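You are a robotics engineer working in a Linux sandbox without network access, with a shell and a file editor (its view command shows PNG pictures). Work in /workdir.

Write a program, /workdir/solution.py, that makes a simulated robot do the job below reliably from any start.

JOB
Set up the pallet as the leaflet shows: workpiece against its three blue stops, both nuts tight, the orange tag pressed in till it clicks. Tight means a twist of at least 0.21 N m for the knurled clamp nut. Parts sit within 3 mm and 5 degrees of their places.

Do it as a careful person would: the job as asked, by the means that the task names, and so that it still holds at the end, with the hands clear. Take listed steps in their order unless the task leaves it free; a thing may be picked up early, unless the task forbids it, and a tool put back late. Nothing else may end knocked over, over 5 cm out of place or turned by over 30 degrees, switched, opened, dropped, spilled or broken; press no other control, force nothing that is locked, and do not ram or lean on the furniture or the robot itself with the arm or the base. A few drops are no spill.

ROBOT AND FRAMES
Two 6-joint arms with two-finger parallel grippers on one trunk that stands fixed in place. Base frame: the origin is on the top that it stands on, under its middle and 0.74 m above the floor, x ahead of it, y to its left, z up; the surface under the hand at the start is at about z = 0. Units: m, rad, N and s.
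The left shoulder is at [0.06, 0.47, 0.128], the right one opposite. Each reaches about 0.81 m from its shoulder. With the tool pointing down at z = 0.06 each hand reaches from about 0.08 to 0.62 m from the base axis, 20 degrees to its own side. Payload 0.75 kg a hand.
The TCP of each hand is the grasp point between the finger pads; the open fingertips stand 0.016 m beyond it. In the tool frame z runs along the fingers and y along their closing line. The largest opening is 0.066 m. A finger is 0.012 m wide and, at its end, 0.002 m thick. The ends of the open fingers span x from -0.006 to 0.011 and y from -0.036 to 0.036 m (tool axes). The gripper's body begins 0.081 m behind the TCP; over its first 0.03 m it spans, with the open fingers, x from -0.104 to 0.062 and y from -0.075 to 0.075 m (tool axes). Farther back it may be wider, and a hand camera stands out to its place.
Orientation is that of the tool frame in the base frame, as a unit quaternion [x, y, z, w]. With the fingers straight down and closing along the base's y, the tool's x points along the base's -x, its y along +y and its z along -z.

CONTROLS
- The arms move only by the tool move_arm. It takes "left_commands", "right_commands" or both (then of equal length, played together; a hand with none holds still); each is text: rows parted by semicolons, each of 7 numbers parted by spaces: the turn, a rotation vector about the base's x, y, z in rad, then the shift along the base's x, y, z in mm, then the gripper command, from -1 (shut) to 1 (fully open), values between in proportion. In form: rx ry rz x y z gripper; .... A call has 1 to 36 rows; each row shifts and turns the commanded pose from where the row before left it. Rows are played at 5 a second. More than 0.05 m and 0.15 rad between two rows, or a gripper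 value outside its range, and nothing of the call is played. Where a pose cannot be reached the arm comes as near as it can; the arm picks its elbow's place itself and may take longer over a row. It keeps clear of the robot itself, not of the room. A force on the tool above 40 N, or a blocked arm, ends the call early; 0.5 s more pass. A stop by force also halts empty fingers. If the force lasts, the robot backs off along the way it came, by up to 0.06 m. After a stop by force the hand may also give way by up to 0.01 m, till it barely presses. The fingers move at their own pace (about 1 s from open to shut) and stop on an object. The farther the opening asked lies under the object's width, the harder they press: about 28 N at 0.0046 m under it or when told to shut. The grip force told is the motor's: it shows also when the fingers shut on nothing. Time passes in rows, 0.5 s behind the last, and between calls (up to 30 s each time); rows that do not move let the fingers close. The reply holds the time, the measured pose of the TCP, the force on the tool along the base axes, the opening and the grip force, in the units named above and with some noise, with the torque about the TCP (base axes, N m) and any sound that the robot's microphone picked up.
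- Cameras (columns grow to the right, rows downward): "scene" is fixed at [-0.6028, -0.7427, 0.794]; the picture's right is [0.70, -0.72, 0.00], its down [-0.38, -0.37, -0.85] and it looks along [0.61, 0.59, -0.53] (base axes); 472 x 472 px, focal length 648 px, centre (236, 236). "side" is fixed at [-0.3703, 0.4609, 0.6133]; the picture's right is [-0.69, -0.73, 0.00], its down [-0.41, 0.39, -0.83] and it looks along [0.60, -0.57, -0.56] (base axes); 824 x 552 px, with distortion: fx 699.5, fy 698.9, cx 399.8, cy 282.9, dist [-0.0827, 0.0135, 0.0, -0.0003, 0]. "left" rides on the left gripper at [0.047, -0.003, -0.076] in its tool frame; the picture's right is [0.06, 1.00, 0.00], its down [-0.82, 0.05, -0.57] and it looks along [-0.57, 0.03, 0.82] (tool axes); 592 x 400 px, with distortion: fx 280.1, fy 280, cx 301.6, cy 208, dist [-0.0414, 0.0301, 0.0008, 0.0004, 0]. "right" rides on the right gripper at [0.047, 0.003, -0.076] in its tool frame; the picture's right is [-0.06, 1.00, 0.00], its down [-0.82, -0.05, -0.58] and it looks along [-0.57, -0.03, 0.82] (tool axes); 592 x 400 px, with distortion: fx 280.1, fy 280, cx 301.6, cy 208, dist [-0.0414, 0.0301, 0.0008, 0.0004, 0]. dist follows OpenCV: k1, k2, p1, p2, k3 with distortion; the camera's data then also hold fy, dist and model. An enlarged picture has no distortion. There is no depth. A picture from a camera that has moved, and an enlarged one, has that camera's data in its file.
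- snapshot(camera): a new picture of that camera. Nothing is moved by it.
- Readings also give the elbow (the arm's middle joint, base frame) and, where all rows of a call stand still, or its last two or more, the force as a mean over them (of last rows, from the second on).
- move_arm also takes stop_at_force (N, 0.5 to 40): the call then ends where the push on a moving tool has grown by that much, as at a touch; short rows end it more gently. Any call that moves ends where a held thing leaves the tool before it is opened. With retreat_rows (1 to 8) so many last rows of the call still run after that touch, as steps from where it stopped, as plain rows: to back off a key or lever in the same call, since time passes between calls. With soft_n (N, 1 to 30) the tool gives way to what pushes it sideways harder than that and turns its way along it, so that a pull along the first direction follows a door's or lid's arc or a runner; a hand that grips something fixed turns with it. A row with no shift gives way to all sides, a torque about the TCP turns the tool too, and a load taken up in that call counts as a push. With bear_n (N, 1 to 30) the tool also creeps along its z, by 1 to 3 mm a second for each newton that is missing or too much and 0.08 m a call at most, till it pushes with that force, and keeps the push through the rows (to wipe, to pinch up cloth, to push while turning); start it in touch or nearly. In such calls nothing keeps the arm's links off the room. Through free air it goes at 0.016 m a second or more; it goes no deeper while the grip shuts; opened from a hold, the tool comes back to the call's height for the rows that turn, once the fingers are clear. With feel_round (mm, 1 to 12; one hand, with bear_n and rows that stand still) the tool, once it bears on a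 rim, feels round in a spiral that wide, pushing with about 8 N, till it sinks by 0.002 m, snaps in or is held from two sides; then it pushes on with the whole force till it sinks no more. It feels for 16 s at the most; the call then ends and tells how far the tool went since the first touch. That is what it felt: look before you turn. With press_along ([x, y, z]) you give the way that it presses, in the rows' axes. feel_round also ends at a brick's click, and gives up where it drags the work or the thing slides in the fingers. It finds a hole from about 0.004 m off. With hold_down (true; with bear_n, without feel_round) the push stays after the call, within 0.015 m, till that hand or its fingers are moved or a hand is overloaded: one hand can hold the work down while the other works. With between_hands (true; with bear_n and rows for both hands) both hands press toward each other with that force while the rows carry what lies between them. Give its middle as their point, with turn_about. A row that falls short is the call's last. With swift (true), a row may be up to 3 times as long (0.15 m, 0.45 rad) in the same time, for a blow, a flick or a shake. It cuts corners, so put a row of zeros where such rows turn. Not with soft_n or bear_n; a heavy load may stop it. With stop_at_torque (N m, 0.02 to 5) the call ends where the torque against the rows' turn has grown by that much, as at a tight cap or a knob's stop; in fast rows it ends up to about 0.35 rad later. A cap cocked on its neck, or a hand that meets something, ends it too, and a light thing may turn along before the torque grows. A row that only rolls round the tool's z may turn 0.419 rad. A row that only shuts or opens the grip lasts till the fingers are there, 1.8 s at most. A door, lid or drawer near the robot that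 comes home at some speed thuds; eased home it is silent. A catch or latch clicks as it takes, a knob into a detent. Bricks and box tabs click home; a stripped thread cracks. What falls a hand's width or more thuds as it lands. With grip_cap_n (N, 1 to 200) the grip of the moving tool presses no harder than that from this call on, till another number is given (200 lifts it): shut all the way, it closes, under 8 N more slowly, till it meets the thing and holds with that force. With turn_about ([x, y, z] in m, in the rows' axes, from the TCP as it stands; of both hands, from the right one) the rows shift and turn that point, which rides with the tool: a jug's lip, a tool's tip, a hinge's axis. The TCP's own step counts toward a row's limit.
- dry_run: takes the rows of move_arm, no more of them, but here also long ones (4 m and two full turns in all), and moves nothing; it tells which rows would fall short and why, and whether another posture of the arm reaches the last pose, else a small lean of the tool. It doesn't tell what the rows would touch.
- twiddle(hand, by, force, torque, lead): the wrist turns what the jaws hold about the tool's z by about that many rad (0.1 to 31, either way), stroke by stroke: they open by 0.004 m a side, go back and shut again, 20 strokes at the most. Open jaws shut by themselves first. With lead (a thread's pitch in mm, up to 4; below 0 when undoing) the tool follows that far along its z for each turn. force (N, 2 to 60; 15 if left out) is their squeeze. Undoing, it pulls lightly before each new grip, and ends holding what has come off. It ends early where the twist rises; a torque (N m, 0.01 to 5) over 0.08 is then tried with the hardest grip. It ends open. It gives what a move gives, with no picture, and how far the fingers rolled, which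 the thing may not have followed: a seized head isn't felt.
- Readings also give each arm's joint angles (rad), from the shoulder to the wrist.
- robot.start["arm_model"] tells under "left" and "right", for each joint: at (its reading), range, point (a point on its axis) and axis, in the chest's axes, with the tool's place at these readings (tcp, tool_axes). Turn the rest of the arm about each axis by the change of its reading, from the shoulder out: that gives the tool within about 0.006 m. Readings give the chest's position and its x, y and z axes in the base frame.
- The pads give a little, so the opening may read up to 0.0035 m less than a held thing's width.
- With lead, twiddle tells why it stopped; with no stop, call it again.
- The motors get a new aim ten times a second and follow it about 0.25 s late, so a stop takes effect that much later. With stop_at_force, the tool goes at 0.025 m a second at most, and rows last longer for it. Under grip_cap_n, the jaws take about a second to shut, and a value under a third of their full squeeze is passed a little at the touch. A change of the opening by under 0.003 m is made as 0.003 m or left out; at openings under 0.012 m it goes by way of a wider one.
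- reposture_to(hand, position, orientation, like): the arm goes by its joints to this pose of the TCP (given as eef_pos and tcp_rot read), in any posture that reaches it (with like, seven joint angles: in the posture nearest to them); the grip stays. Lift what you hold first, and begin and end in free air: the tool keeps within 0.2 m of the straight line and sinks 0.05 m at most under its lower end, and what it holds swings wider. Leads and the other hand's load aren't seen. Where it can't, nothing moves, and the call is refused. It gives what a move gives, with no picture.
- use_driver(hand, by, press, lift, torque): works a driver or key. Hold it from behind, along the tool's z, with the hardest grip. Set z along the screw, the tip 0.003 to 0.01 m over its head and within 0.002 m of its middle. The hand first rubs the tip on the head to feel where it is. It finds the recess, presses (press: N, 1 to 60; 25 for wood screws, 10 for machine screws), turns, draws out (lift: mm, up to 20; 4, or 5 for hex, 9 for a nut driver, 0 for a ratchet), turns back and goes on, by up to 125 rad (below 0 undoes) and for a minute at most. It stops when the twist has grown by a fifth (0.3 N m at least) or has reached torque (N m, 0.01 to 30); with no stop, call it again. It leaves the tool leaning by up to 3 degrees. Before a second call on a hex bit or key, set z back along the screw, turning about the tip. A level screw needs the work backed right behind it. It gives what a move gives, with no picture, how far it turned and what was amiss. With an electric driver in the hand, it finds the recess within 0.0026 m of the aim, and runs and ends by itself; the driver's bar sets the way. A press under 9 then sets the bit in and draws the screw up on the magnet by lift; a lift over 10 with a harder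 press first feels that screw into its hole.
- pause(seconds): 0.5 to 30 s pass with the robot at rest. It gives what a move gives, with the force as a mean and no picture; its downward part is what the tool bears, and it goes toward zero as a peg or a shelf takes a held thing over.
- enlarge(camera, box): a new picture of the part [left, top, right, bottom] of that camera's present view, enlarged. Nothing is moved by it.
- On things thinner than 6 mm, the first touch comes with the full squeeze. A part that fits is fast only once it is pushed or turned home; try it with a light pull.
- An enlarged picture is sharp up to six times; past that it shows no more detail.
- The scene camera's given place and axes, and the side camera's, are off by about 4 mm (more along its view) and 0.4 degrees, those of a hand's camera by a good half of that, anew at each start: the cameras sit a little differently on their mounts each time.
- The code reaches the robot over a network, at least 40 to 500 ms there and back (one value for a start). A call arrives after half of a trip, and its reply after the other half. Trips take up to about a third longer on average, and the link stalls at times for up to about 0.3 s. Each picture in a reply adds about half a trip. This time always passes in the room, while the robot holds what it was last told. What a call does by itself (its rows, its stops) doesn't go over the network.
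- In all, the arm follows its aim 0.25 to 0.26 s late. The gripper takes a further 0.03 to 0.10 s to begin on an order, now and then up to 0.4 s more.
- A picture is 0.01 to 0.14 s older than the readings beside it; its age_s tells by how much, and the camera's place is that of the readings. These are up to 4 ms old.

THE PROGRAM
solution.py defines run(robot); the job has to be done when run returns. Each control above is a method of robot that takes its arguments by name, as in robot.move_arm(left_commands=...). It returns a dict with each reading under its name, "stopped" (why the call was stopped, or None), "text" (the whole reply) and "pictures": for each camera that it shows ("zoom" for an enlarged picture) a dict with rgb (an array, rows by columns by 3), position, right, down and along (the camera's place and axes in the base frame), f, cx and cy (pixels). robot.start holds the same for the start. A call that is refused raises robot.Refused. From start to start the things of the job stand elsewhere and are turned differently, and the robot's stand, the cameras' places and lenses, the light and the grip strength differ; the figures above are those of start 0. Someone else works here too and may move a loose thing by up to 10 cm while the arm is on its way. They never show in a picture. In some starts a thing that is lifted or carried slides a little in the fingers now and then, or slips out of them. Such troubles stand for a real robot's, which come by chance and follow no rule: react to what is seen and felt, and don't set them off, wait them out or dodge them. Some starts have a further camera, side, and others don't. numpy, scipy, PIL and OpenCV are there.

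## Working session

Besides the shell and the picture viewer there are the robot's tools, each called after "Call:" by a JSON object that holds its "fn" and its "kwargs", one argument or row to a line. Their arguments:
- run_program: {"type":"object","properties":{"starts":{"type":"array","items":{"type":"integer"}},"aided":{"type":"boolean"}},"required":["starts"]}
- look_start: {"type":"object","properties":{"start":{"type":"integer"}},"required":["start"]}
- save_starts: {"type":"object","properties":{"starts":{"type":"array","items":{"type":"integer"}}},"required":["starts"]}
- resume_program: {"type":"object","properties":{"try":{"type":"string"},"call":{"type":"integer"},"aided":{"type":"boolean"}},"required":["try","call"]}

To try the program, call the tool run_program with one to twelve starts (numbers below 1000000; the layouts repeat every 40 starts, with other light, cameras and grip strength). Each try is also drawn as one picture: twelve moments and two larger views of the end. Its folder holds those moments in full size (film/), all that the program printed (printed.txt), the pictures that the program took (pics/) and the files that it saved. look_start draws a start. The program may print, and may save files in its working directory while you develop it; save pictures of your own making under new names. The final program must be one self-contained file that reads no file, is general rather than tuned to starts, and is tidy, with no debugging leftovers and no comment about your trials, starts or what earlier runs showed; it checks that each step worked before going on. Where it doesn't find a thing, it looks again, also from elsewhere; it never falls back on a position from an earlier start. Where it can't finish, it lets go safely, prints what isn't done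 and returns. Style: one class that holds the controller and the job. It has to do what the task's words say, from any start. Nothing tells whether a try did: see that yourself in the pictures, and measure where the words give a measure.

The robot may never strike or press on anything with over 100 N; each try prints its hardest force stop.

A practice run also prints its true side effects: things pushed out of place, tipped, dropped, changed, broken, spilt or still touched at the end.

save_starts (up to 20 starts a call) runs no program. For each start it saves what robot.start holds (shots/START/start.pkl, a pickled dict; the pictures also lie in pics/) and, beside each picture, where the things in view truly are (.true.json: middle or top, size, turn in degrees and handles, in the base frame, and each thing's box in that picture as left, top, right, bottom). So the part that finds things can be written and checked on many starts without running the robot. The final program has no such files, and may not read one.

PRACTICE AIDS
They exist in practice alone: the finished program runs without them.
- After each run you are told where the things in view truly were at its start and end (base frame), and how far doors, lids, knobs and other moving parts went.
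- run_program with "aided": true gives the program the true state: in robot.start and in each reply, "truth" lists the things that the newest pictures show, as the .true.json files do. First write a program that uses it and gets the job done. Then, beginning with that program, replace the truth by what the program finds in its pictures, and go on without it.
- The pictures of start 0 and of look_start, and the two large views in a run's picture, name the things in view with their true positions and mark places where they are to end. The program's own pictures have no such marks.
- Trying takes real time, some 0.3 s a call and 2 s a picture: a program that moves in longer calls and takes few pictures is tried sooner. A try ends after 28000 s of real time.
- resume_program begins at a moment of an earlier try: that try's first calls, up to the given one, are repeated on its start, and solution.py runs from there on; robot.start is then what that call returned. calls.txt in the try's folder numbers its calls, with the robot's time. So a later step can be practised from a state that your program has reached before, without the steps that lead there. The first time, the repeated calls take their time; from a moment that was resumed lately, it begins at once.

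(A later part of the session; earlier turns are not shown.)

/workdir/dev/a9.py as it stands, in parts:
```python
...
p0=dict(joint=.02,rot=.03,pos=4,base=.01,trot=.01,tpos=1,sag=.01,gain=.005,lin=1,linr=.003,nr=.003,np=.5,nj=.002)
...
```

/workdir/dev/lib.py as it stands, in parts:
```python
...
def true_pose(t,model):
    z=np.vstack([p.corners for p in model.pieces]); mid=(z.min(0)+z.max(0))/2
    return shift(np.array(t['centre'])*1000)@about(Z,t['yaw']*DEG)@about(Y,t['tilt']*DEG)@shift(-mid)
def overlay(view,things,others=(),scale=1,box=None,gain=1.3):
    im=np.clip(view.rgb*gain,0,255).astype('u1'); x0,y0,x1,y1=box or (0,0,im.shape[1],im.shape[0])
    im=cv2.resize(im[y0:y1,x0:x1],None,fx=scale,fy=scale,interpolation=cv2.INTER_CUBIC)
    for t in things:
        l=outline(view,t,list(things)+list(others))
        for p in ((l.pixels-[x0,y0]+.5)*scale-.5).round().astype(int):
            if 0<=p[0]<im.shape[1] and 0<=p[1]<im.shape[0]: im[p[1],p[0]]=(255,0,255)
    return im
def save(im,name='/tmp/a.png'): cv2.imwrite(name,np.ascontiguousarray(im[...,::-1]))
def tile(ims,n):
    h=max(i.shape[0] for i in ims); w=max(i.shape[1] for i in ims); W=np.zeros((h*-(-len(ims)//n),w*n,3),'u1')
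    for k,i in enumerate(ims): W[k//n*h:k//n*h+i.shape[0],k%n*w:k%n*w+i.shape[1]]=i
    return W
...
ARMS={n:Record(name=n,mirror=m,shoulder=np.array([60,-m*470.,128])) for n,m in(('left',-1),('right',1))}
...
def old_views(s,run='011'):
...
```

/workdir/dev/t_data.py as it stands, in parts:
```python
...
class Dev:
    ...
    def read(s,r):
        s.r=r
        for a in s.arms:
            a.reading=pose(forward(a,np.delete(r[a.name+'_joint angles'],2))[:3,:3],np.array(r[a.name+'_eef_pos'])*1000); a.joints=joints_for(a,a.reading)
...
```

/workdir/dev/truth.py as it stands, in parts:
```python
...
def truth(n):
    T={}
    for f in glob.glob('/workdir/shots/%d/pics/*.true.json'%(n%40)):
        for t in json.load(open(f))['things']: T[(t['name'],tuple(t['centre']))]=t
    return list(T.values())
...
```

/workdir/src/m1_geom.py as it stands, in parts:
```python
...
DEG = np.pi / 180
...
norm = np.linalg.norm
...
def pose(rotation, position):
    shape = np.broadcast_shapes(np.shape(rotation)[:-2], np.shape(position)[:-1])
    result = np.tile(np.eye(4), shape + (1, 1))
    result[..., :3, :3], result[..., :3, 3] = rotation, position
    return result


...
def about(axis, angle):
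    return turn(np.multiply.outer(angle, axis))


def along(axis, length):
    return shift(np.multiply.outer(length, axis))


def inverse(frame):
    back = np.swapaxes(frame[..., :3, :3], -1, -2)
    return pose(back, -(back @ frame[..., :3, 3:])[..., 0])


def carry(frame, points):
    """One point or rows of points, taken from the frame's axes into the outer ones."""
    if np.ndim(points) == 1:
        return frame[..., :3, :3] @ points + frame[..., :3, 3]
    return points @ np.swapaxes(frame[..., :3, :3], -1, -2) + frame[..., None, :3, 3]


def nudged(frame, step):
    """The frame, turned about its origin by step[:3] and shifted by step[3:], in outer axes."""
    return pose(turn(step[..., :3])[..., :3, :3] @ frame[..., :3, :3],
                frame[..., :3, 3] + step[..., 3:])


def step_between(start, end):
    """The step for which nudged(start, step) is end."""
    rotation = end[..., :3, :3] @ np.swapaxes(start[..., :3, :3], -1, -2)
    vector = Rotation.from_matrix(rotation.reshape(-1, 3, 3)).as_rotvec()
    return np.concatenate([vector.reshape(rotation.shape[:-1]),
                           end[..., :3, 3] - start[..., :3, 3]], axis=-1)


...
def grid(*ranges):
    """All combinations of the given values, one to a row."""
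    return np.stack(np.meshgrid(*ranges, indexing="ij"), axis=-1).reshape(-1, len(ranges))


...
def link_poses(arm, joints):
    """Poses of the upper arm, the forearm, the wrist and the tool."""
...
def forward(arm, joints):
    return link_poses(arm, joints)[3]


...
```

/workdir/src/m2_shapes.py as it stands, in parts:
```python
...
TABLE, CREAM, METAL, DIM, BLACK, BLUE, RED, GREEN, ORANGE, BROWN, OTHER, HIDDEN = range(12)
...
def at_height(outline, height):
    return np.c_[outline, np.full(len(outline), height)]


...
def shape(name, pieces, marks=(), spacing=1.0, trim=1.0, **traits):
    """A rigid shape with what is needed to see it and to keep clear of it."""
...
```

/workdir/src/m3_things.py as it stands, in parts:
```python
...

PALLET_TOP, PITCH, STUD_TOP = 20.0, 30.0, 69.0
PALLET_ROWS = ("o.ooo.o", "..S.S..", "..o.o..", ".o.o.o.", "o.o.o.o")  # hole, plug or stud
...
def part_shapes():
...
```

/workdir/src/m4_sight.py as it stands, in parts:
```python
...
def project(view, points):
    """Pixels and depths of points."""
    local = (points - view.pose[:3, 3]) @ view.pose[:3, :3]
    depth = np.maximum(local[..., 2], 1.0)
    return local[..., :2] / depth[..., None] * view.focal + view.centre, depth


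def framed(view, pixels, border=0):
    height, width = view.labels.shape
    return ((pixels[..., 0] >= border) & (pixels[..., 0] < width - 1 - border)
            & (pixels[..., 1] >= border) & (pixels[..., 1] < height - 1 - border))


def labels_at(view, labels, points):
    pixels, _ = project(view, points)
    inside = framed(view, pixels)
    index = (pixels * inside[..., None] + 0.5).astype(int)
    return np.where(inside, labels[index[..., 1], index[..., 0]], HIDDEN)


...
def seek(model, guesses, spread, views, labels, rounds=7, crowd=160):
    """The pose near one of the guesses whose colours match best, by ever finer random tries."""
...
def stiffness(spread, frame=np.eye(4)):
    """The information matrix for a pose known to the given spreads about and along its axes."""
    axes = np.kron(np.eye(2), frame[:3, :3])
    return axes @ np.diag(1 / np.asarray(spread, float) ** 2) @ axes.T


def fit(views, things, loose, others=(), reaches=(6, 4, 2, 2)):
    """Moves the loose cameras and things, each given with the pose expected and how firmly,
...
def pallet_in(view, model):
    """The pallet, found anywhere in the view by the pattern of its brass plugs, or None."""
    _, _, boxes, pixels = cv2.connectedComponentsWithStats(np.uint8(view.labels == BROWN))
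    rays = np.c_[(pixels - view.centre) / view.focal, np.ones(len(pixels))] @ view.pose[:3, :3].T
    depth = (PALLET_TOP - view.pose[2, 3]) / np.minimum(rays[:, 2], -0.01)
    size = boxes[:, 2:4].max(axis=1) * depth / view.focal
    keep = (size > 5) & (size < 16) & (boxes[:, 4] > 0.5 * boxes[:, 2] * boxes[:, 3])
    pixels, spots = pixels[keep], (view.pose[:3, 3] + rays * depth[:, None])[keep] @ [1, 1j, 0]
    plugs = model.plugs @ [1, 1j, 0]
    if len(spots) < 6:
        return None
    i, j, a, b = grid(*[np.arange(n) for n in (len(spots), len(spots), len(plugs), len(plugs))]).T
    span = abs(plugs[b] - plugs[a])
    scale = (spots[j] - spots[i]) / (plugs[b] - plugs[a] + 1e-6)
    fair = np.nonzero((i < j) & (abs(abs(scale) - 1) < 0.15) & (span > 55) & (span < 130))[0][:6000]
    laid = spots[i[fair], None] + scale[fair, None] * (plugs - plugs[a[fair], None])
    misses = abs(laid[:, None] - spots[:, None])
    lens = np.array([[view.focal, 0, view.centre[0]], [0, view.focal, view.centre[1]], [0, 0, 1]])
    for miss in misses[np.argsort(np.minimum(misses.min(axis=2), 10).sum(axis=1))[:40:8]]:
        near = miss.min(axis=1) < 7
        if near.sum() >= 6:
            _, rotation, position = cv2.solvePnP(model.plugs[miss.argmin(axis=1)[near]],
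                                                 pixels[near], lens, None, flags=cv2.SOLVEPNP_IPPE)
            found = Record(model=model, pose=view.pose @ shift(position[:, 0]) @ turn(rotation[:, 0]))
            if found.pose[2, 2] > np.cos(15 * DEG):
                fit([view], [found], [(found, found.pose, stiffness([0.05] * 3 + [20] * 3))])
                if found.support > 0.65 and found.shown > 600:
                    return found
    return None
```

```bash
cd /workdir && cat dev/lib.py dev/t_data.py dev/a8.py dev/a9.py dev/mk.sh dev/truth.py dev/dims.py; ls runs
```

```text
import glob,pickle,json,sys,time
for _f in sorted(glob.glob('/workdir/src/m*.py')): exec(compile(open(_f).read(),_f,'exec'))
np.set_printoptions(precision=2,suppress=True,linewidth=200)
sys.path.insert(0,'/workdir/dev')
from truth import truth
def load_pic(path):
    c=json.load(open(path+'.json')); c['rgb']=cv2.imread(path+'.png')[...,::-1].copy(); return c
def true_pose(t,model):
    z=np.vstack([p.corners for p in model.pieces]); mid=(z.min(0)+z.max(0))/2
    return shift(np.array(t['centre'])*1000)@about(Z,t['yaw']*DEG)@about(Y,t['tilt']*DEG)@shift(-mid)
def overlay(view,things,others=(),scale=1,box=None,gain=1.3):
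    im=np.clip(view.rgb*gain,0,255).astype('u1'); x0,y0,x1,y1=box or (0,0,im.shape[1],im.shape[0])
    im=cv2.resize(im[y0:y1,x0:x1],None,fx=scale,fy=scale,interpolation=cv2.INTER_CUBIC)
    for t in things:
        l=outline(view,t,list(things)+list(others))
        for p in ((l.pixels-[x0,y0]+.5)*scale-.5).round().astype(int):
            if 0<=p[0]<im.shape[1] and 0<=p[1]<im.shape[0]: im[p[1],p[0]]=(255,0,255)
    return im
def save(im,name='/tmp/a.png'): cv2.imwrite(name,np.ascontiguousarray(im[...,::-1]))
def tile(ims,n):
    h=max(i.shape[0] for i in ims); w=max(i.shape[1] for i in ims); W=np.zeros((h*-(-len(ims)//n),w*n,3),'u1')
    for k,i in enumerate(ims): W[k//n*h:k//n*h+i.shape[0],k%n*w:k%n*w+i.shape[1]]=i
    return W
PAL=np.array([(40,110,80),(220,200,150),(200,200,220),(100,100,110),(0,0,0),(0,60,255),(255,0,0),(0,255,0),(255,128,0),(150,100,0),(255,0,255),(70,0,70)],'u1')
ARMS={n:Record(name=n,mirror=m,shoulder=np.array([60,-m*470.,128])) for n,m in(('left',-1),('right',1))}
def true_pallet(s):
    t=[t for t in truth(s) if 'pallet' in t['name']][0]
    return shift([t['centre'][0]*1000,t['centre'][1]*1000,20])@about(Z,t['yaw']*DEG)
def old_views(s,run='011'):
    L=[d for k,d in pickle.load(open('/workdir/runs/%s_start%d/log.pkl'%(run,s),'rb')) if k=='pic']; out=[]
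    for h in ARMS:
        D=[d for d in L if d['h']==h]
        if not D: continue
        cast=np.median([table_colour(d['pic']['rgb'])/table_colour(d['pic']['rgb'])[1] for d in D if not d['box']],0)/TABLE_TINT*100
        for d in D:
            v=view_of(d['pic'],cast); v.d=d; v.given=v.pose; v.screens=[Record(model=Record(pieces=hand_shape(66).pieces[:4]),pose=d['reading'])]
            blank_out(v,v.labels,v.screens[0],border=7); out.append(v)
    return out

import pickle
JOINT_PLAY = np.array([6.5, 10.0, 10.0, 4.0, 2.5, 4.5]) * 1e-3
class Dev:
    def __init__(s,robot):
        s.robot=robot; s.log=[]; s.arms=[]
        for name,m in(('left',-1),('right',1)):
            a=Record(name=name,mirror=m,shoulder=np.array([60,-m*470.,128]),grip=66.,edges=np.array([-JOINT_PLAY,JOINT_PLAY])*.8)
            s.arms.append(a)
        s.read(robot.start)
        for a in s.arms:
            a.command=a.reading; c=view_of(robot.start['pictures'][a.name],np.ones(3)); a.mount=inverse(a.reading)@c.pose
        s.room=[mast_thing(),Record(model=leaflet_shape(),pose=shift([315,0,0])@np.diag([1,1,1,1.])),Record(model=leaflet_shape(),pose=shift([315,80,0])),Record(model=leaflet_shape(),pose=shift([315,-60,0]))]
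    def read(s,r):
        s.r=r
        for a in s.arms:
            a.reading=pose(forward(a,np.delete(r[a.name+'_joint angles'],2))[:3,:3],np.array(r[a.name+'_eef_pos'])*1000); a.joints=joints_for(a,a.reading)
    def ok(s,a,T):
        q=joints_for(a,T); ok=within_reach(a,q); H=hand_shape(66)
        ok&=carry(T,H.points)[...,2].min(-1)>115
        other=[Record(model=H,pose=b.reading) for b in s.arms if b is not a]
        ok[ok]=(clearance(H,T[ok],s.room+other,40)>30)
        for t in s.room: ok&=distance_to(t.model.pieces,carry(inverse(t.pose),link_points(a,q))).min(-1)>60
        return ok
    def play(s,a,path,tag,ease=(.5,.2,.06)):
        T=forward(a,path); d=step_between(T[:-1],T[1:]); c=np.r_[0,np.cumsum(np.maximum(norm(d[:,:3],axis=1)/.125,norm(d[:,3:],axis=1)/40))]
        w=[1]*int(np.ceil(c[-1]-sum(ease)))+list(ease); w=np.cumsum(w)/np.sum(w)
        Q=np.array([np.interp(w*c[-1],c,path[:,j]) for j in range(6)]).T
        q=a.joints; q0=q; off=joints_for(a,a.command)-q; rows=[]; way=np.zeros(6); mark=q.copy()
        for qn in Q:
            mv=abs(qn-mark)>.0008; way=np.where(mv,np.sign(qn-mark),way); mark=np.where(mv,qn,mark)
            off=np.where(way>0,a.edges[1],np.where(way<0,a.edges[0],off))
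            st=step_between(a.command,forward(a,qn+off)); st/=max(1,norm(st[:3])/.149,norm(st[3:])/49); a.command=nudged(a.command,st)
            rows.append(' '.join('%.6f'%v for v in np.r_[st,a.grip/33-1]))
        for i in range(0,len(rows),36):
            s.read(s.robot.move_arm(**{a.name+'_commands':';'.join(rows[i:i+36])}))
            if s.r['stopped']: print(s.r['stopped']); a.command=a.reading; return
        off=joints_for(a,a.command)-a.joints
        s.log.append(('move',dict(h=a.name,tag=tag,q0=q0,q1=a.joints,goal=path[-1],off=off,way=way,edges=a.edges.copy(),err=step_between(T[-1],a.reading),t=s.r['clock'])))
        for j in range(6):
            if way[j]:
                k=int(way[j]>0)
                if (a.joints[j]-q0[j])*way[j]>.0007 or abs(path[:,j]-q0[j]).max()>.02:
                    a.edges[k,j]=off[j]; a.edges[1-k,j]=.5*a.edges[1-k,j]+.5*(off[j]-way[j]*1.7*JOINT_PLAY[j])
                else: a.edges[k,j]=off[j]+way[j]*.001
    def go(s,a,T,fine=0):
        q=joints_for(a,T)
        for lift in(0,40,80,120):
            A,B=(joints_for(a,raised(t,lift)) for t in(a.reading,T))
            path=np.vstack([np.linspace(a.joints,A,4),np.linspace(A,B,20),np.linspace(B,q,4)])
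            if s.ok(a,forward(a,path[4:-4])).all(): break
        else: return False
        s.play(a,path,'big')
        for k in range(fine): s.play(a,np.linspace(a.joints,q,3),'fine%d'%k,ease=(1,))
        return True
    def snap(s,a,tag,box=None):
        r=s.robot.enlarge(camera=a.name,box=box) if box else s.robot.snapshot(camera=a.name)
        s.log.append(('pic',dict(h=a.name,tag=tag,pic=r['pictures']['zoom' if box else a.name],joints=a.joints,reading=a.reading,box=box)))
    def aim(s,a,target,yaw,slant,dist):
        d=np.stack([np.sin(slant)*np.cos(yaw),np.sin(slant)*np.sin(yaw),-np.cos(slant)],-1)
        T=tool_pose(target-d*dist[...,None],yaw,18*DEG-slant); return T@shift(-a.mount[:3,3])
    def tour(s,a,T,n,tag,rng,fine=0,zoom=False):
        T=T[s.ok(a,T)]; Q=joints_for(a,T); pick=[rng.integers(len(T))]
        while len(pick)<n: pick.append(np.argmax(norm((Q[:,None]-Q[pick])*[3,3,3,1.5,1.5,1],axis=2).min(1)*rng.uniform(.7,1,len(T))))
        pick=sorted(pick,key=lambda i:Q[i,5]*np.sign(-a.joints[5]))
        for i in pick:
            if s.go(a,T[i],fine):
                s.snap(a,tag)
                if zoom: s.snap(a,tag+'z',[200,30,400,165])
def run(robot):
    s=Dev(robot); rng=np.random.default_rng(int(abs(robot.start['left_eef_pos'][0])*1e4)); L,R=s.arms; U=lambda a,b:rng.uniform(a,b,1500)
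    home={'left':tool_pose([240,290,240],-80*DEG),'right':tool_pose([220,-340,240],80*DEG)}
    print(s.go(R,home['right']))
    for a,c in((L,[165,175,20]),(R,[150,-255,15])):
        T=s.aim(a,np.c_[U(-70,70),U(-50,50),U(0,0)]+c,U(-np.pi,np.pi),U(30,48)*DEG,U(210,260)); s.tour(a,T,6,'tray',rng,fine=3,zoom=True)
        T=s.aim(a,np.c_[U(-50,50),U(-70,70),U(0,0)]+[160,-40,20],U(-np.pi,np.pi),U(0,55)*DEG,U(200,300)); s.tour(a,T,12,'pallet',rng)
        print(s.go(a,home[a.name]))
    pickle.dump(s.log,open('log.pkl','wb'))
exec(open('/workdir/dev/lib.py').read())
P=pallet_shape(); out=[]; ims=[]
for s in (5,8,23):
    tp=true_pallet(s); o=[]
    for v in old_views(s):
        if v.d['box']: continue
        t=time.time(); p=pallet_in(v,P)
        if p is None:
            o.append(v.d['tag'][0]+'-')
            if v.d['tag']=='pallet': ims.append(PAL[v.labels]); ims.append(overlay(v,[]))
            continue
        cam=tp@inverse(p.pose)@v.pose; tool=cam@inverse(v.given)@v.d['reading']; e=step_between(v.d['reading'],tool)
        o.append('%s%.2f/%d'%(v.d['tag'][0],p.support,norm(e[3:])))
        v.pose=cam; p.pose=tp; I=fit([v],[p],[(v,v.pose,stiffness([.05]*3+[20]*3))],reaches=(2,))
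        out.append(dict(s=s,h=v.d['h'],q=v.d['joints'],reading=v.d['reading'],given=v.given,cam=v.pose,I=I))
    print(s,*o)
pickle.dump(out,open('dev/cal.pkl','wb'))
if ims: save(tile(ims[:6],2))
exec(open('/workdir/dev/lib.py').read())
D=pickle.load(open('dev/cal.pkl','rb')); G={}
for d in D: G.setdefault((d['s'],d['h']),[]).append(d)
def feats(d):
    a=ARMS[d['h']]; T=d['reading']; J=step_between(forward(a,d['q']),forward(a,d['q']+np.eye(6)*1e-4)).T*1e4
    R=T[:3,:3]; r=T[:3,3]-[170,0,100]; Sx=np.cross(np.eye(3),r).T
    up,fo,wr,to=link_poses(a,d['q']); com=carry(to,np.array([-20,0,-120.]))
    ax=[Z,up[:3,1],fo[:3,1],fo[:3,2]*a.mirror,wr[:3,1]]; og=[up[:3,3],up[:3,3],fo[:3,3],wr[:3,3],wr[:3,3]]
    tq=np.array([np.cross(com-o,-Z)@x for x,o in zip(ax,og)]+[0])/300
    return dict(joint=J,rot=np.eye(6)[:,:3],pos=np.eye(6)[:,3:],base=np.vstack([np.eye(3),Sx]),trot=np.vstack([R,0*R]),tpos=np.vstack([0*R,R]),sag=J*tq,gain=J*(d['q']-[1.3,.2,1.5,0,1.5,0]),
      lin=np.kron(np.eye(6)[:,3:],r/100),linr=np.kron(np.eye(6)[:,:3],r/100))
def score(pri,show=False):
    res=[]; ll=0
    for k,g in G.items():
        F=np.vstack([np.hstack([feats_[id(d)][n]*s for n,s in pri.items() if n[0]!='n']) for d in g]); y=np.concatenate([d['e'] for d in g])
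        K=F@F.T+np.diag(np.tile([pri['nr']**2]*3+[pri['np']**2]*3,len(g)))
        for i,d in enumerate(g): K[6*i:6*i+6,6*i:6*i+6]+=d['C']+pri['nj']**2*feats_[id(d)]['joint']@feats_[id(d)]['joint'].T
        Ki=np.linalg.inv(K); al=Ki@y; ll+=y@al+np.linalg.slogdet(K)[1]
        for i in range(len(g)): sl=slice(6*i,6*i+6); res.append(np.linalg.solve(Ki[sl,sl],al[sl]))
    res=np.array(res)
    if show: print('LOO rms',np.sqrt((res**2).mean(0))*[1/DEG,1/DEG,1/DEG,1,1,1],'ll',ll)
    return ll
feats_={id(d):feats(d) for d in D}
for d in D:
    tool=d['cam']@inverse(d['given'])@d['reading']; d['e']=step_between(d['reading'],tool)
    M=np.eye(6); M[3:,:3]=np.cross(np.eye(3),tool[:3,3]-d['cam'][:3,3]).T; d['C']=M@np.linalg.inv(d['I'])@M.T
print('meas sd',np.sqrt(np.median([np.diag(d['C']) for d in D],0))*[1/DEG,1/DEG,1/DEG,1,1,1])
from scipy.optimize import minimize
p0=dict(joint=.02,rot=.03,pos=4,base=.01,trot=.01,tpos=1,sag=.01,gain=.005,lin=1,linr=.003,nr=.003,np=.5,nj=.002)
r=minimize(lambda x:score(dict(zip(p0,np.exp(x)))),np.log(list(p0.values())),method='L-BFGS-B',options=dict(maxiter=40))
p=dict(zip(p0,np.exp(r.x))); print({k:round(float(v),4) for k,v in p.items()}); score(p,True)
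score(dict(rot=.04,pos=5,nr=.01,np=2,nj=0),True)
#!/bin/bash
# usage: mk.sh extra.py ...   -> solution.py
cd /workdir; cat src/m*.py "$@" > solution.py; python3 -c "import ast;ast.parse(open('solution.py').read())"
import json,glob
def truth(n):
    T={}
    for f in glob.glob('/workdir/shots/%d/pics/*.true.json'%(n%40)):
        for t in json.load(open(f))['things']: T[(t['name'],tuple(t['centre']))]=t
    return list(T.values())
if __name__=='__main__':
    for n in range(40):
        T=truth(n)
        print(n,len(T),' '.join('%s:T%d(%d,%d)'%(t['name'].split()[0],t['tilt'],t['centre'][0]*1000,t['centre'][1]*1000) for t in T if t['tilt']>3), '| W',' '.join('%d,%d,%d'%tuple(1000*c for c in t['centre']) for t in T if 'washer' in t['name']))
exec(open('/workdir/dev/lib.py').read())
P=pallet_shape(); RK,TR=tray_shapes(); S=part_shapes()
NAME={'aluminium workpiece':'workpiece','strap clamp':'strap','thick washer':'washer'}
d='runs/004_start0/pics/'
c0=load_pic(d+'000_side'); cast=table_colour(c0['rgb'])/TABLE_TINT; cast/=cast[1]
V=[view_of(load_pic(d+'00%d_zoom'%i),cast) for i in (6,7,8)]
T=truth(0); pal=[t for t in T if 'pallet' in t['name']][0]
pallet=Record(model=P,pose=shift([pal['centre'][0]*1000,pal['centre'][1]*1000,20])@about(Z,pal['yaw']*DEG))
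v=V[1]; P.trim=1
f=seek(P,pallet.pose,np.array([.01,.01,.01,6,6,6]),[v],[v.labels]); v.pose=pallet.pose@inverse(f)@v.pose
fit([v],[pallet],[(v,v.pose,stiffness([.02]*3+[20]*3))],reaches=(10,6,4,3,2)); print(pallet.support)
for w in V: w.pose=v.pose
things=[]
for t in T:
    n=NAME.get(t['name'],t['name'])
    if n in S:
        f=true_pose(t,S[n])
        if n=='strap': f=f@about(Z,np.pi/2)
        things.append(Record(model=S[n],pose=f))
things+=[Record(model=S['tag'],pose=shift([152,129,21])),Record(model=RK,pose=shift([175,175,21]))]
for t in things:
    t.model.trim=1; t.pose=seek(t.model,t.pose,np.array([0,0,.003,2,2,0]),V,[w.labels for w in V])
fit(V,things,[(t,t.pose,stiffness([1e-4,1e-4,.02,5,5,.01])) for t in things],[pallet],reaches=(10,6,4,3))
print([(t.model.name,t.pose[:3,3],round(t.support,2)) for t in things])
save(tile([overlay(V[0],things+[pallet],scale=2,box=(100,50,760,530)),overlay(V[1],things+[pallet],scale=2,box=(200,30,480,510))],2)[:,:1900])
002_start1
004_start0
005_start0
006_start1
006_start2
007_start1
008_start0
009_start0
009_start1
009_start11
009_start15
009_start18
009_start2
009_start23
009_start29
009_start3
009_start5
009_start7
009_start8
010_start1
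010_start7
011_start23
011_start39
011_start5
011_start8
012_start5
013_start9
```

View /workdir/start0/pics/000_side.png

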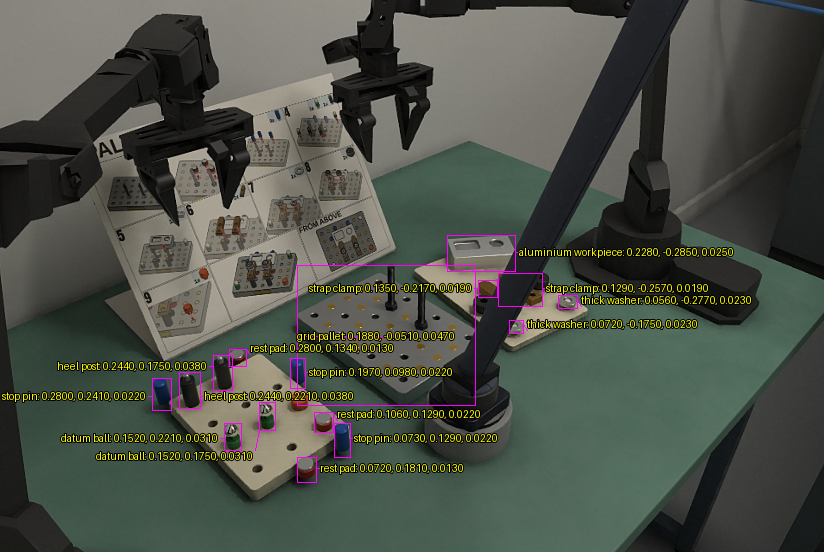

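```bash
cd /workdir && python3 - <<'E'
s=open('dev/a9.py').read()
s=s.replace("for d in D: G.setdefault","D=[d for d in D if norm(d['cam'][:3,3]-d['given'][:3,3])<40]\nfor d in D: G.setdefault")
s=s.replace("method='L-BFGS-B',","method='L-BFGS-B',bounds=[(np.log(v)-4,np.log(v)+2) for v in p0.values()],")
open('dev/a9.py','w').write(s)
E
time python3 dev/a9.py; cat shots/0/pics/*side*.true.json | python3 -c "
import json,sys
for t in json.load(sys.stdin)['things']: print({k:v for k,v in t.items() if k!='box'})" | grep -v -e 'rest pad' -e 'stop pin' | head -12
```

```text
meas sd [0.08 0.09 0.06 0.27 0.25 0.29]
{'joint': 0.0297, 'rot': 0.0005, 'pos': 3.2209, 'base': 0.0019, 'trot': 0.0022, 'tpos': 1.6022, 'sag': 0.0018, 'gain': 0.0001, 'lin': 0.4742, 'linr': 0.0009, 'nr': 0.001, 'np': 0.3274, 'nj': 0.0}
LOO rms [0.13 0.17 0.14 0.64 0.61 0.94] ll -1375.4862386617451
LOO rms [0.89 0.71 0.79 2.18 2.94 3.28] ll -532.6987656872611
{'name': 'grid pallet', 'centre': [0.188, -0.051, 0.047], 'size': [0.22, 0.16, 0.094], 'yaw': 0.0, 'tilt': 0, 'foot_top_z': [0.0, 0.095]}
{'name': 'heel post', 'centre': [0.244, 0.221, 0.038], 'size': [0.018, 0.018, 0.059], 'yaw': -90.0, 'tilt': 0, 'foot_top_z': [0.009, 0.068]}
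{'name': 'heel post', 'centre': [0.244, 0.175, 0.038], 'size': [0.018, 0.018, 0.059], 'yaw': -90.0, 'tilt': 0, 'foot_top_z': [0.009, 0.068]}
{'name': 'datum ball', 'centre': [0.152, 0.221, 0.031], 'size': [0.016, 0.016, 0.044], 'yaw': -90.0, 'tilt': 0, 'foot_top_z': [0.009, 0.053]}
{'name': 'datum ball', 'centre': [0.152, 0.175, 0.031], 'size': [0.016, 0.016, 0.044], 'yaw': -90.0, 'tilt': 0, 'foot_top_z': [0.009, 0.053]}
{'name': 'aluminium workpiece', 'centre': [0.228, -0.285, 0.025], 'size': [0.1, 0.058, 0.024], 'yaw': -126.0, 'tilt': 0, 'foot_top_z': [0.013, 0.037]}
{'name': 'strap clamp', 'centre': [0.135, -0.217, 0.019], 'size': [0.022, 0.078, 0.012], 'yaw': -99.0, 'tilt': 0, 'foot_top_z': [0.013, 0.025]}
{'name': 'thick washer', 'centre': [0.072, -0.175, 0.023], 'size': [0.024, 0.024, 0.005], 'yaw': -99.0, 'tilt': 0, 'foot_top_z': [0.021, 0.026]}
{'name': 'strap clamp', 'centre': [0.129, -0.257, 0.019], 'size': [0.022, 0.078, 0.012], 'yaw': -99.0, 'tilt': 0, 'foot_top_z': [0.013, 0.025]}
{'name': 'thick washer', 'centre': [0.056, -0.277, 0.023], 'size': [0.024, 0.024, 0.005], 'yaw': -99.0, 'tilt': 0, 'foot_top_z': [0.021, 0.026]}
real	0m1.610s
user	0m2.428s
sys	0m0.104s
```

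```bash
cd /workdir && rm -f /tmp/a.png && python3 - <<'E'
exec(open('dev/lib.py').read())
ims=[]
for s in (5,8):
    V=[v for v in old_views(s) if v.d['h']=='right' and v.d['box']]
    print(len(V),V[0].rgb.shape)
    ims+=[overlay(v,[]) for v in V[:3]]
save(tile(ims,3))
E
```

```text
6 (399, 592, 3)
6 (399, 592, 3)
```

View /tmp/a.png

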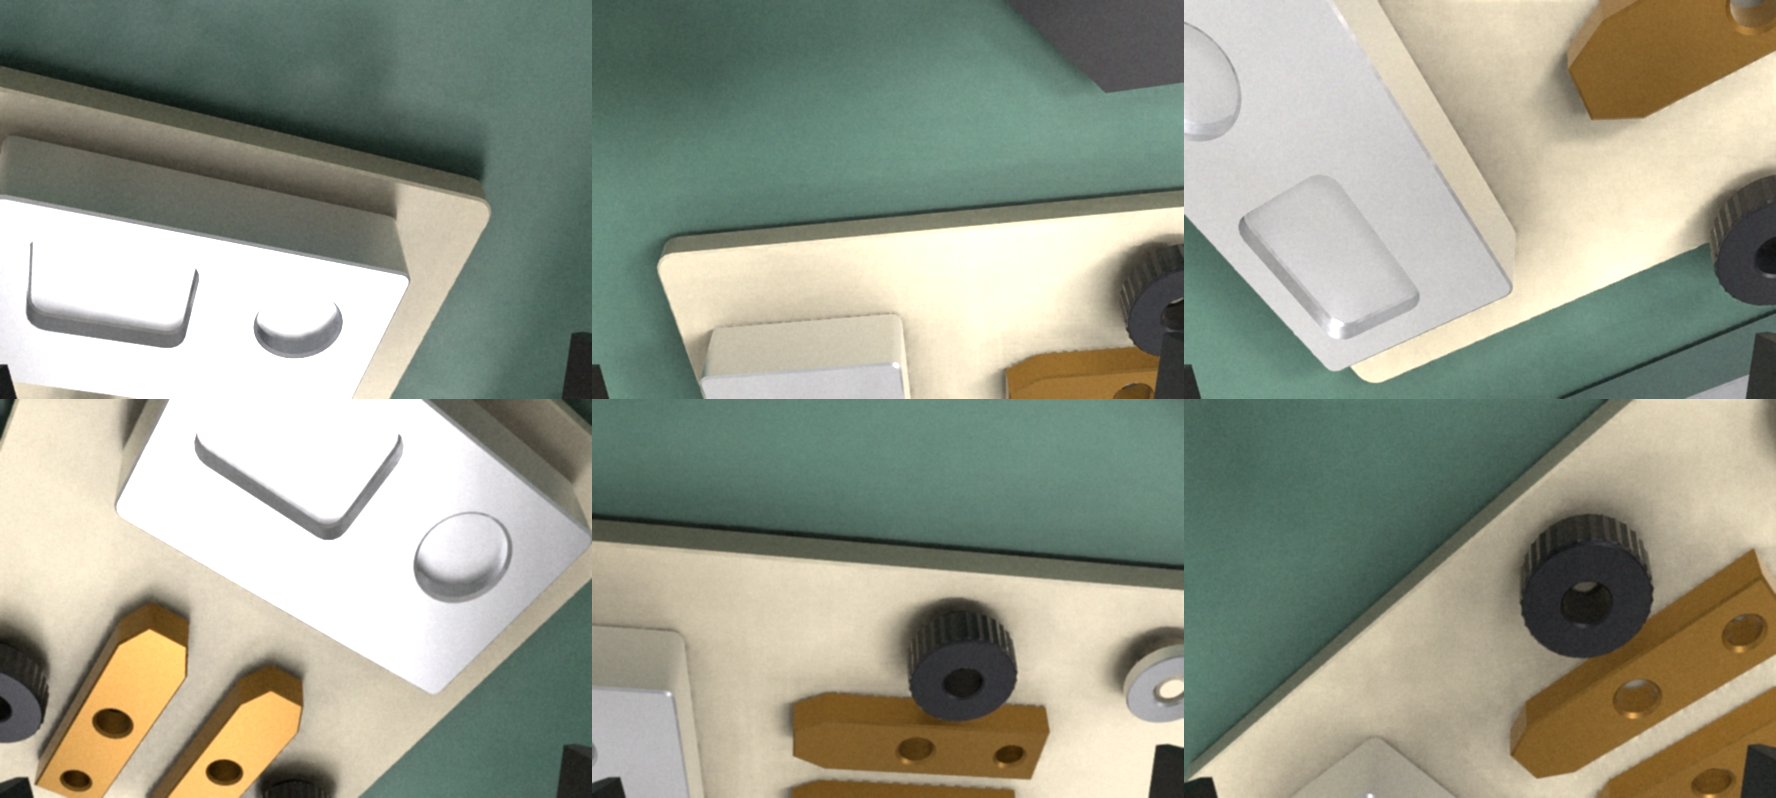

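```bash
cd /workdir && cat > dev/a10.py <<'E'
exec(open('/workdir/dev/lib.py').read())
D=pickle.load(open('dev/cal.pkl','rb')); G={}
D=[d for d in D if norm(d['cam'][:3,3]-d['given'][:3,3])<40]
for d in D: G.setdefault((d['s'],d['h']),[]).append(d)
def loads(a,q):
    up,fo,wr,to=link_poses(a,q); com=carry(to,np.array([-20,0,-120.]))
    ax=[Z,up[:3,1],fo[:3,1],fo[:3,2]*a.mirror,wr[:3,1]]; og=[up[:3,3],up[:3,3],fo[:3,3],wr[:3,3],wr[:3,3]]
    return np.array([np.cross(com-o,-Z)@x for x,o in zip(ax,og)]+[0])/300
def model(a,d,f):
    q=d['q']+f[...,:6]+f[...,18:24]*d['load']+f[...,24:30]*(d['q']-[1.3,.2,1.5,0,1.5,0])
    I=np.eye(4); s=f[...,30:33]
    T=forward(a,q)
    up,fo,wr,to=link_poses(a,q)
    T[...,:3,3]+=s[...,:1]*up[...,:3,2]+s[...,1:2]*fo[...,:3,2]+s[...,2:]*up[...,:3,0]
    return nudged(I,f[...,6:12])@T@nudged(I,f[...,12:18])@inverse(d['reading'])@d['given']
from scipy.optimize import minimize
def run(p,show=False):
    sd=np.repeat([p['j'],p['br'],p['bp'],p['tr'],p['tp'],p['sag'],p['gain'],p['len']],[6,3,3,3,3,6,6,3]); res=[]; ll=0
    for k,g in G.items():
        a=ARMS[k[1]]; f=F0.get(k,np.zeros(33))
        for it in range(1 if k in F0 and not show else 3):
            if (k in LIN) and not show: J,r0=LIN[k]
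            else:
                J=np.vstack([step_between(model(a,d,f),model(a,d,f+np.eye(33)*1e-5)).T*1e5 for d in g]); r0=np.concatenate([step_between(model(a,d,f),d['cam']) for d in g])+J@f
            K=(J*sd**2)@J.T+np.diag(np.tile([p['nr']**2]*3+[p['np']**2]*3,len(g)))
            for i,d in enumerate(g): K[6*i:6*i+6,6*i:6*i+6]+=np.linalg.inv(d['I'])*p['c']+p['nj']**2*J[6*i:6*i+6,:6]@J[6*i:6*i+6,:6].T
            Ki=np.linalg.inv(K); al=Ki@r0; f=sd**2*(J.T@al)
        F0[k]=f; LIN[k]=J,r0; ll+=r0@al+np.linalg.slogdet(K)[1]
        for i,d in enumerate(g):
            sl=slice(6*i,6*i+6); e=np.linalg.solve(Ki[sl,sl],al[sl]); e[3:]+=np.cross(e[:3],d['reading'][:3,3]-d['given'][:3,3]); res.append(e)
        if show>1: print(k,len(g),(f[:6]*1e3).round(),(f[6:9]*1e3).round(),f[9:12].round(1),(f[12:15]*1e3).round(),f[15:18].round(1),(f[18:24]*1e3).round(),f[30:].round(1))
    if show: print('LOO rms',np.sqrt((np.array(res)**2).mean(0))*[1/DEG,1/DEG,1/DEG,1,1,1],'ll',ll)
    return ll
for d in D: d['load']=loads(ARMS[d['h']],d['q'])
F0={}; LIN={}
p0=dict(j=.03,br=.003,bp=3,tr=.003,tp=1.6,sag=.003,gain=.002,len=1,nr=.001,np=.3,nj=.0005,c=1)
run(p0,1)
r=minimize(lambda x:run(dict(zip(p0,np.exp(x)))),np.log(list(p0.values())),method='L-BFGS-B',bounds=[(np.log(v)-4,np.log(v)+2) for v in p0.values()])
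p=dict(zip(p0,np.exp(r.x))); print({k:round(float(v),4) for k,v in p.items()}); run(p,2)
run({**p,'sag':0,'gain':0,'len':0},1)
E
python3 dev/a10.py
```

```text
LOO rms [0.13 0.17 0.15 0.67 0.62 1.05] ll -1324.1670128379674
{'j': 0.0294, 'br': 0.0034, 'bp': 3.5995, 'tr': 0.0019, 'tp': 1.755, 'sag': 0.0015, 'gain': 0.0, 'len': 0.7042, 'nr': 0.0, 'np': 0.1902, 'nj': 0.0, 'c': 3.8981}
(5, 'left') 12 [ 26.   1.   5. -84.   3. -11.] [ 6.  0. -1.] [ 1.2 -3.6 -5.8] [-1. -1.  0.] [ 3.3 -0.3 -2. ] [ 0. -1. -0.  1. -0.  0.] [-0.2 -0.2 -0. ]
(5, 'right') 5 [ 23.  -2.  20. -68. -10.  13.] [-1. -5.  1.] [ 2.5  1.8 -3.3] [1. 1. 0.] [-0.7  0.5  2.5] [ 0. -0. -0.  0. -0.  0.] [-0.1  0.  -0.1]
(8, 'left') 7 [-1. -3.  4.  4. -7. 10.] [ 1. -0.  1.] [-1.3  1.1 -4.2] [-0. -1. -0.] [-0.4  0.1 -2. ] [ 0.  0.  0. -0.  1.  0.] [ 0.4 -0.2  0.1]
(8, 'right') 13 [  8.  -6.   2. -27.  12. -31.] [-2.  3.  1.] [ 2.6  1.3 -3.9] [-0.  1. -0.] [ 2.4  0.7 -0.6] [ 0. -0. -1. -0.  0.  0.] [0.5 0.4 0.1]
(23, 'left') 6 [-7.  3. -0.  6. 11. 95.] [-0. -1. -0.] [ 0.6  0.8 -4.7] [-2.  5. -0.] [-1.   1.5 -3.2] [ 0. -1.  0.  0.  0.  0.] [0.2 1.3 0. ]
(23, 'right') 9 [-13.  -5.  -1.  36.  39.  52.] [-2.  3.  3.] [ 6.8 -3.6 -3.2] [ 1. -1.  0.] [1.9 0.1 1. ] [ 0. -1. -1.  0. -0.  0.] [-0.4  0.7 -0.1]
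LOO rms [0.13 0.17 0.14 0.61 0.66 1.05] ll -1419.3859943337593
LOO rms [0.13 0.19 0.15 0.68 0.71 1.07] ll -1402.780351670426
```

```bash
cd /workdir && cat > dev/cal2.py <<'E'
_s=open('/workdir/dev/a10.py').read().split("F0={}; LIN={}")[0]
exec(_s); F0={}; LIN={}
run(dict(j=.03,br=.003,bp=4,tr=.002,tp=1.7,sag=0,gain=0,len=0,nr=.0005,np=.3,nj=0,c=3),1)
def cal_views(s,h):
    V=[v for v in old_views(s) if v.d['h']==h]
    for v in V: v.pose=model(ARMS[h],dict(q=v.d['joints'],load=np.zeros(6),reading=v.d['reading'],given=v.given),F0[s,h])
    return V
def ortho(v,F,size,res=4):
    g=grid(np.arange(size[1]*res)[::-1]/res-size[1]/2,np.arange(size[0]*res)/res-size[0]/2)[:,::-1]
    px,_=project(v,carry(F,at_height(g,0))); px=px.reshape(size[1]*res,size[0]*res,2).astype('f4')
    return np.clip(cv2.remap(v.rgb,px,None,cv2.INTER_CUBIC)*1.15,0,255).astype('u1')
E
rm -f /tmp/a.png; python3 - <<'E'
exec(open('/workdir/dev/cal2.py').read())
S=part_shapes(); NAME={'aluminium workpiece':'workpiece','strap clamp':'strap','thick washer':'washer'}
for s in (5,8,23):
  for h in ARMS:
    V=[v for v in cal_views(s,h) if v.d['tag'].startswith('tray')]
    for t in truth(s):
        n=NAME.get(t['name'],t['name'])
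        if n in S and t['tilt']==0 and (t['centre'][1]>0)==(h=='left') and n in('workpiece','washer','stop pin','heel post','rest pad'):
            f=true_pose(t,S[n]); th=Record(model=S[n],pose=seek(S[n],f,np.array([0,0,0,2,2,3]),V,[v.labels for v in V]))
            fit(V,[th],[(th,th.pose,stiffness([1e-4,1e-4,.02,5,5,5]))],reaches=(6,4,3,2))
            print(s,n,(th.pose[:3,3]-f[:3,3]).round(1),round(th.support,2),end=' | ')
    print()
E
```

```text
LOO rms [0.13 0.18 0.15 0.66 0.67 1.07] ll -1398.707301964743
5 rest pad [-1.  -0.1 -3.5] 0.7 | 5 rest pad [-0.6  0.1 -3.9] 0.76 | 5 stop pin [-0.4 -0.2 -3. ] 0.6 | 5 stop pin [-0.6  0.3 -4.6] 0.75 | 5 stop pin [-1.2  0.3 -2.9] 0.7 | 5 heel post [-0.5  0.4 -3.8] 0.68 | 
5 workpiece [ 0.3  1.3 -6.5] 0.29 | 5 washer [-0.6  1.  -4. ] 0.53 | 5 washer [-1.8  0.6 -3.6] 0.55 | 
8 rest pad [-0.3  0.4 -3.9] 0.76 | 8 stop pin [-0.8  0.5 -3.9] 0.64 | 8 stop pin [-0.4  0.5 -4.7] 0.71 | 8 stop pin [-0.   0.4 -4.1] 0.76 | 8 heel post [-0.7  0.1 -3.3] 0.68 | 8 heel post [-0.4  0.3 -3.5] 0.73 | 
8 workpiece [-0.3  0.4 -4.4] 0.46 | 8 washer [-0.  -0.7 -4.2] 0.67 | 8 washer [ 0.2 -0.3 -3.7] 0.5 | 
23 rest pad [-1.2 -0.3 -4.2] 0.59 | 23 rest pad [-1.3 -0.4 -4.4] 0.78 | 23 stop pin [-0.7 -0.5 -5. ] 0.86 | 23 stop pin [-0.9  0.2 -5.5] 0.78 | 23 stop pin [ 0.4  7.3 -6.7] 0.16 | 23 heel post [-0.9  0.2 -4.6] 0.84 | 23 heel post [0. 0. 0.] 0.0 | 
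23 workpiece [ 0.9  0.1 -5.3] 0.37 | 23 washer [-0.3 -0.  -3.9] 0.45 | 23 washer [-0.5  0.4 -4.5] 0.54 | 
```

```bash
cd /workdir && sed -i 's/PALLET_TOP, PITCH, STUD_TOP = 20.0, 30.0, 69.0/PALLET_TOP, PITCH, STUD_TOP = 24.0, 30.0, 70.0/' src/m3_things.py && sed -i 's/\*1000,20\])@about/*1000,24])@about/' dev/lib.py && sed -i 's/found.support > 0.65/found.support > 0.72/' src/m4_sight.py && python3 dev/a8.py && rm -f /tmp/a.png; python3 - <<'E'
exec(open('/workdir/dev/cal2.py').read())
S=part_shapes(); NAME={'aluminium workpiece':'workpiece','strap clamp':'strap','thick washer':'washer'}
def best(V,c):
    sc=[]
    for v in V:
        p,d=project(v,c); sc.append(v.focal/d*framed(v,p,60)*(labels_at(v,v.labels,c)!=HIDDEN))
    return [V[i] for i in np.argsort(sc)[::-1]]
def ruled(im,size,res):
    im=im.copy()
    for x in range(-100,101,10):
        u=int((x+size[0]/2)*res); w=int((size[1]/2-x)*res)
        if 0<=u<im.shape[1]: im[::4,u]=(255,0,255) if x else (0,255,255)
        if 0<=w<im.shape[0]: im[w,::4]=(255,0,255) if x else (0,255,255)
    return im
ims=[]
for s in (8,23):
    V=cal_views(s,'right')
    for t in truth(s):
        n=NAME.get(t['name'],t['name'])
        if n=='workpiece':
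            F=true_pose(t,S[n])@along(Z,24)
            for v in best(V,F[:3,3])[:1]: ims.append(ruled(ortho(v,F,(120,70),6),(120,70),6))
        if n=='strap':
            F=true_pose(t,S[n])@about(Z,np.pi/2)@along(Z,12)
            for v in best(V,F[:3,3])[:1]: ims.append(ruled(ortho(v,F,(100,50),7),(100,50),7))
save(tile(ims,2))
E
```

```text
5 t- t0.84/13 t- t0.84/8 p0.94/7 p0.87/9 p- p0.87/9 p0.76/7 p0.99/6 p0.89/3 p0.85/3 p0.87/3 p0.92/5 t- t- t0.90/9 t- t- t- p0.93/7 p0.93/6 p0.93/10 p0.93/9 p- p0.91/12 p- p0.86/11
8 t- t- t0.86/4 t- p0.88/3 p0.91/3 p0.85/2 p0.77/3 p0.86/3 p0.86/4 t0.79/5 t0.77/5 t- t- t- t- p0.91/5 p0.91/4 p0.83/3 p0.89/6 p0.94/4 p0.99/6 p0.85/5 p0.94/4 p0.91/9 p0.86/5 p0.84/7
23 t- t- p0.86/5 p0.84/6 p0.85/7 p0.81/5 p0.85/4 p0.78/5 t- t- t- t- t- t- p0.87/10 p0.92/15 p0.88/14 p0.90/11 p0.86/9 p0.87/14 p0.95/4 p0.91/7 p0.93/6
LOO rms [0.16 0.15 0.13 0.81 0.55 1.05] ll -1475.7804892682882
```

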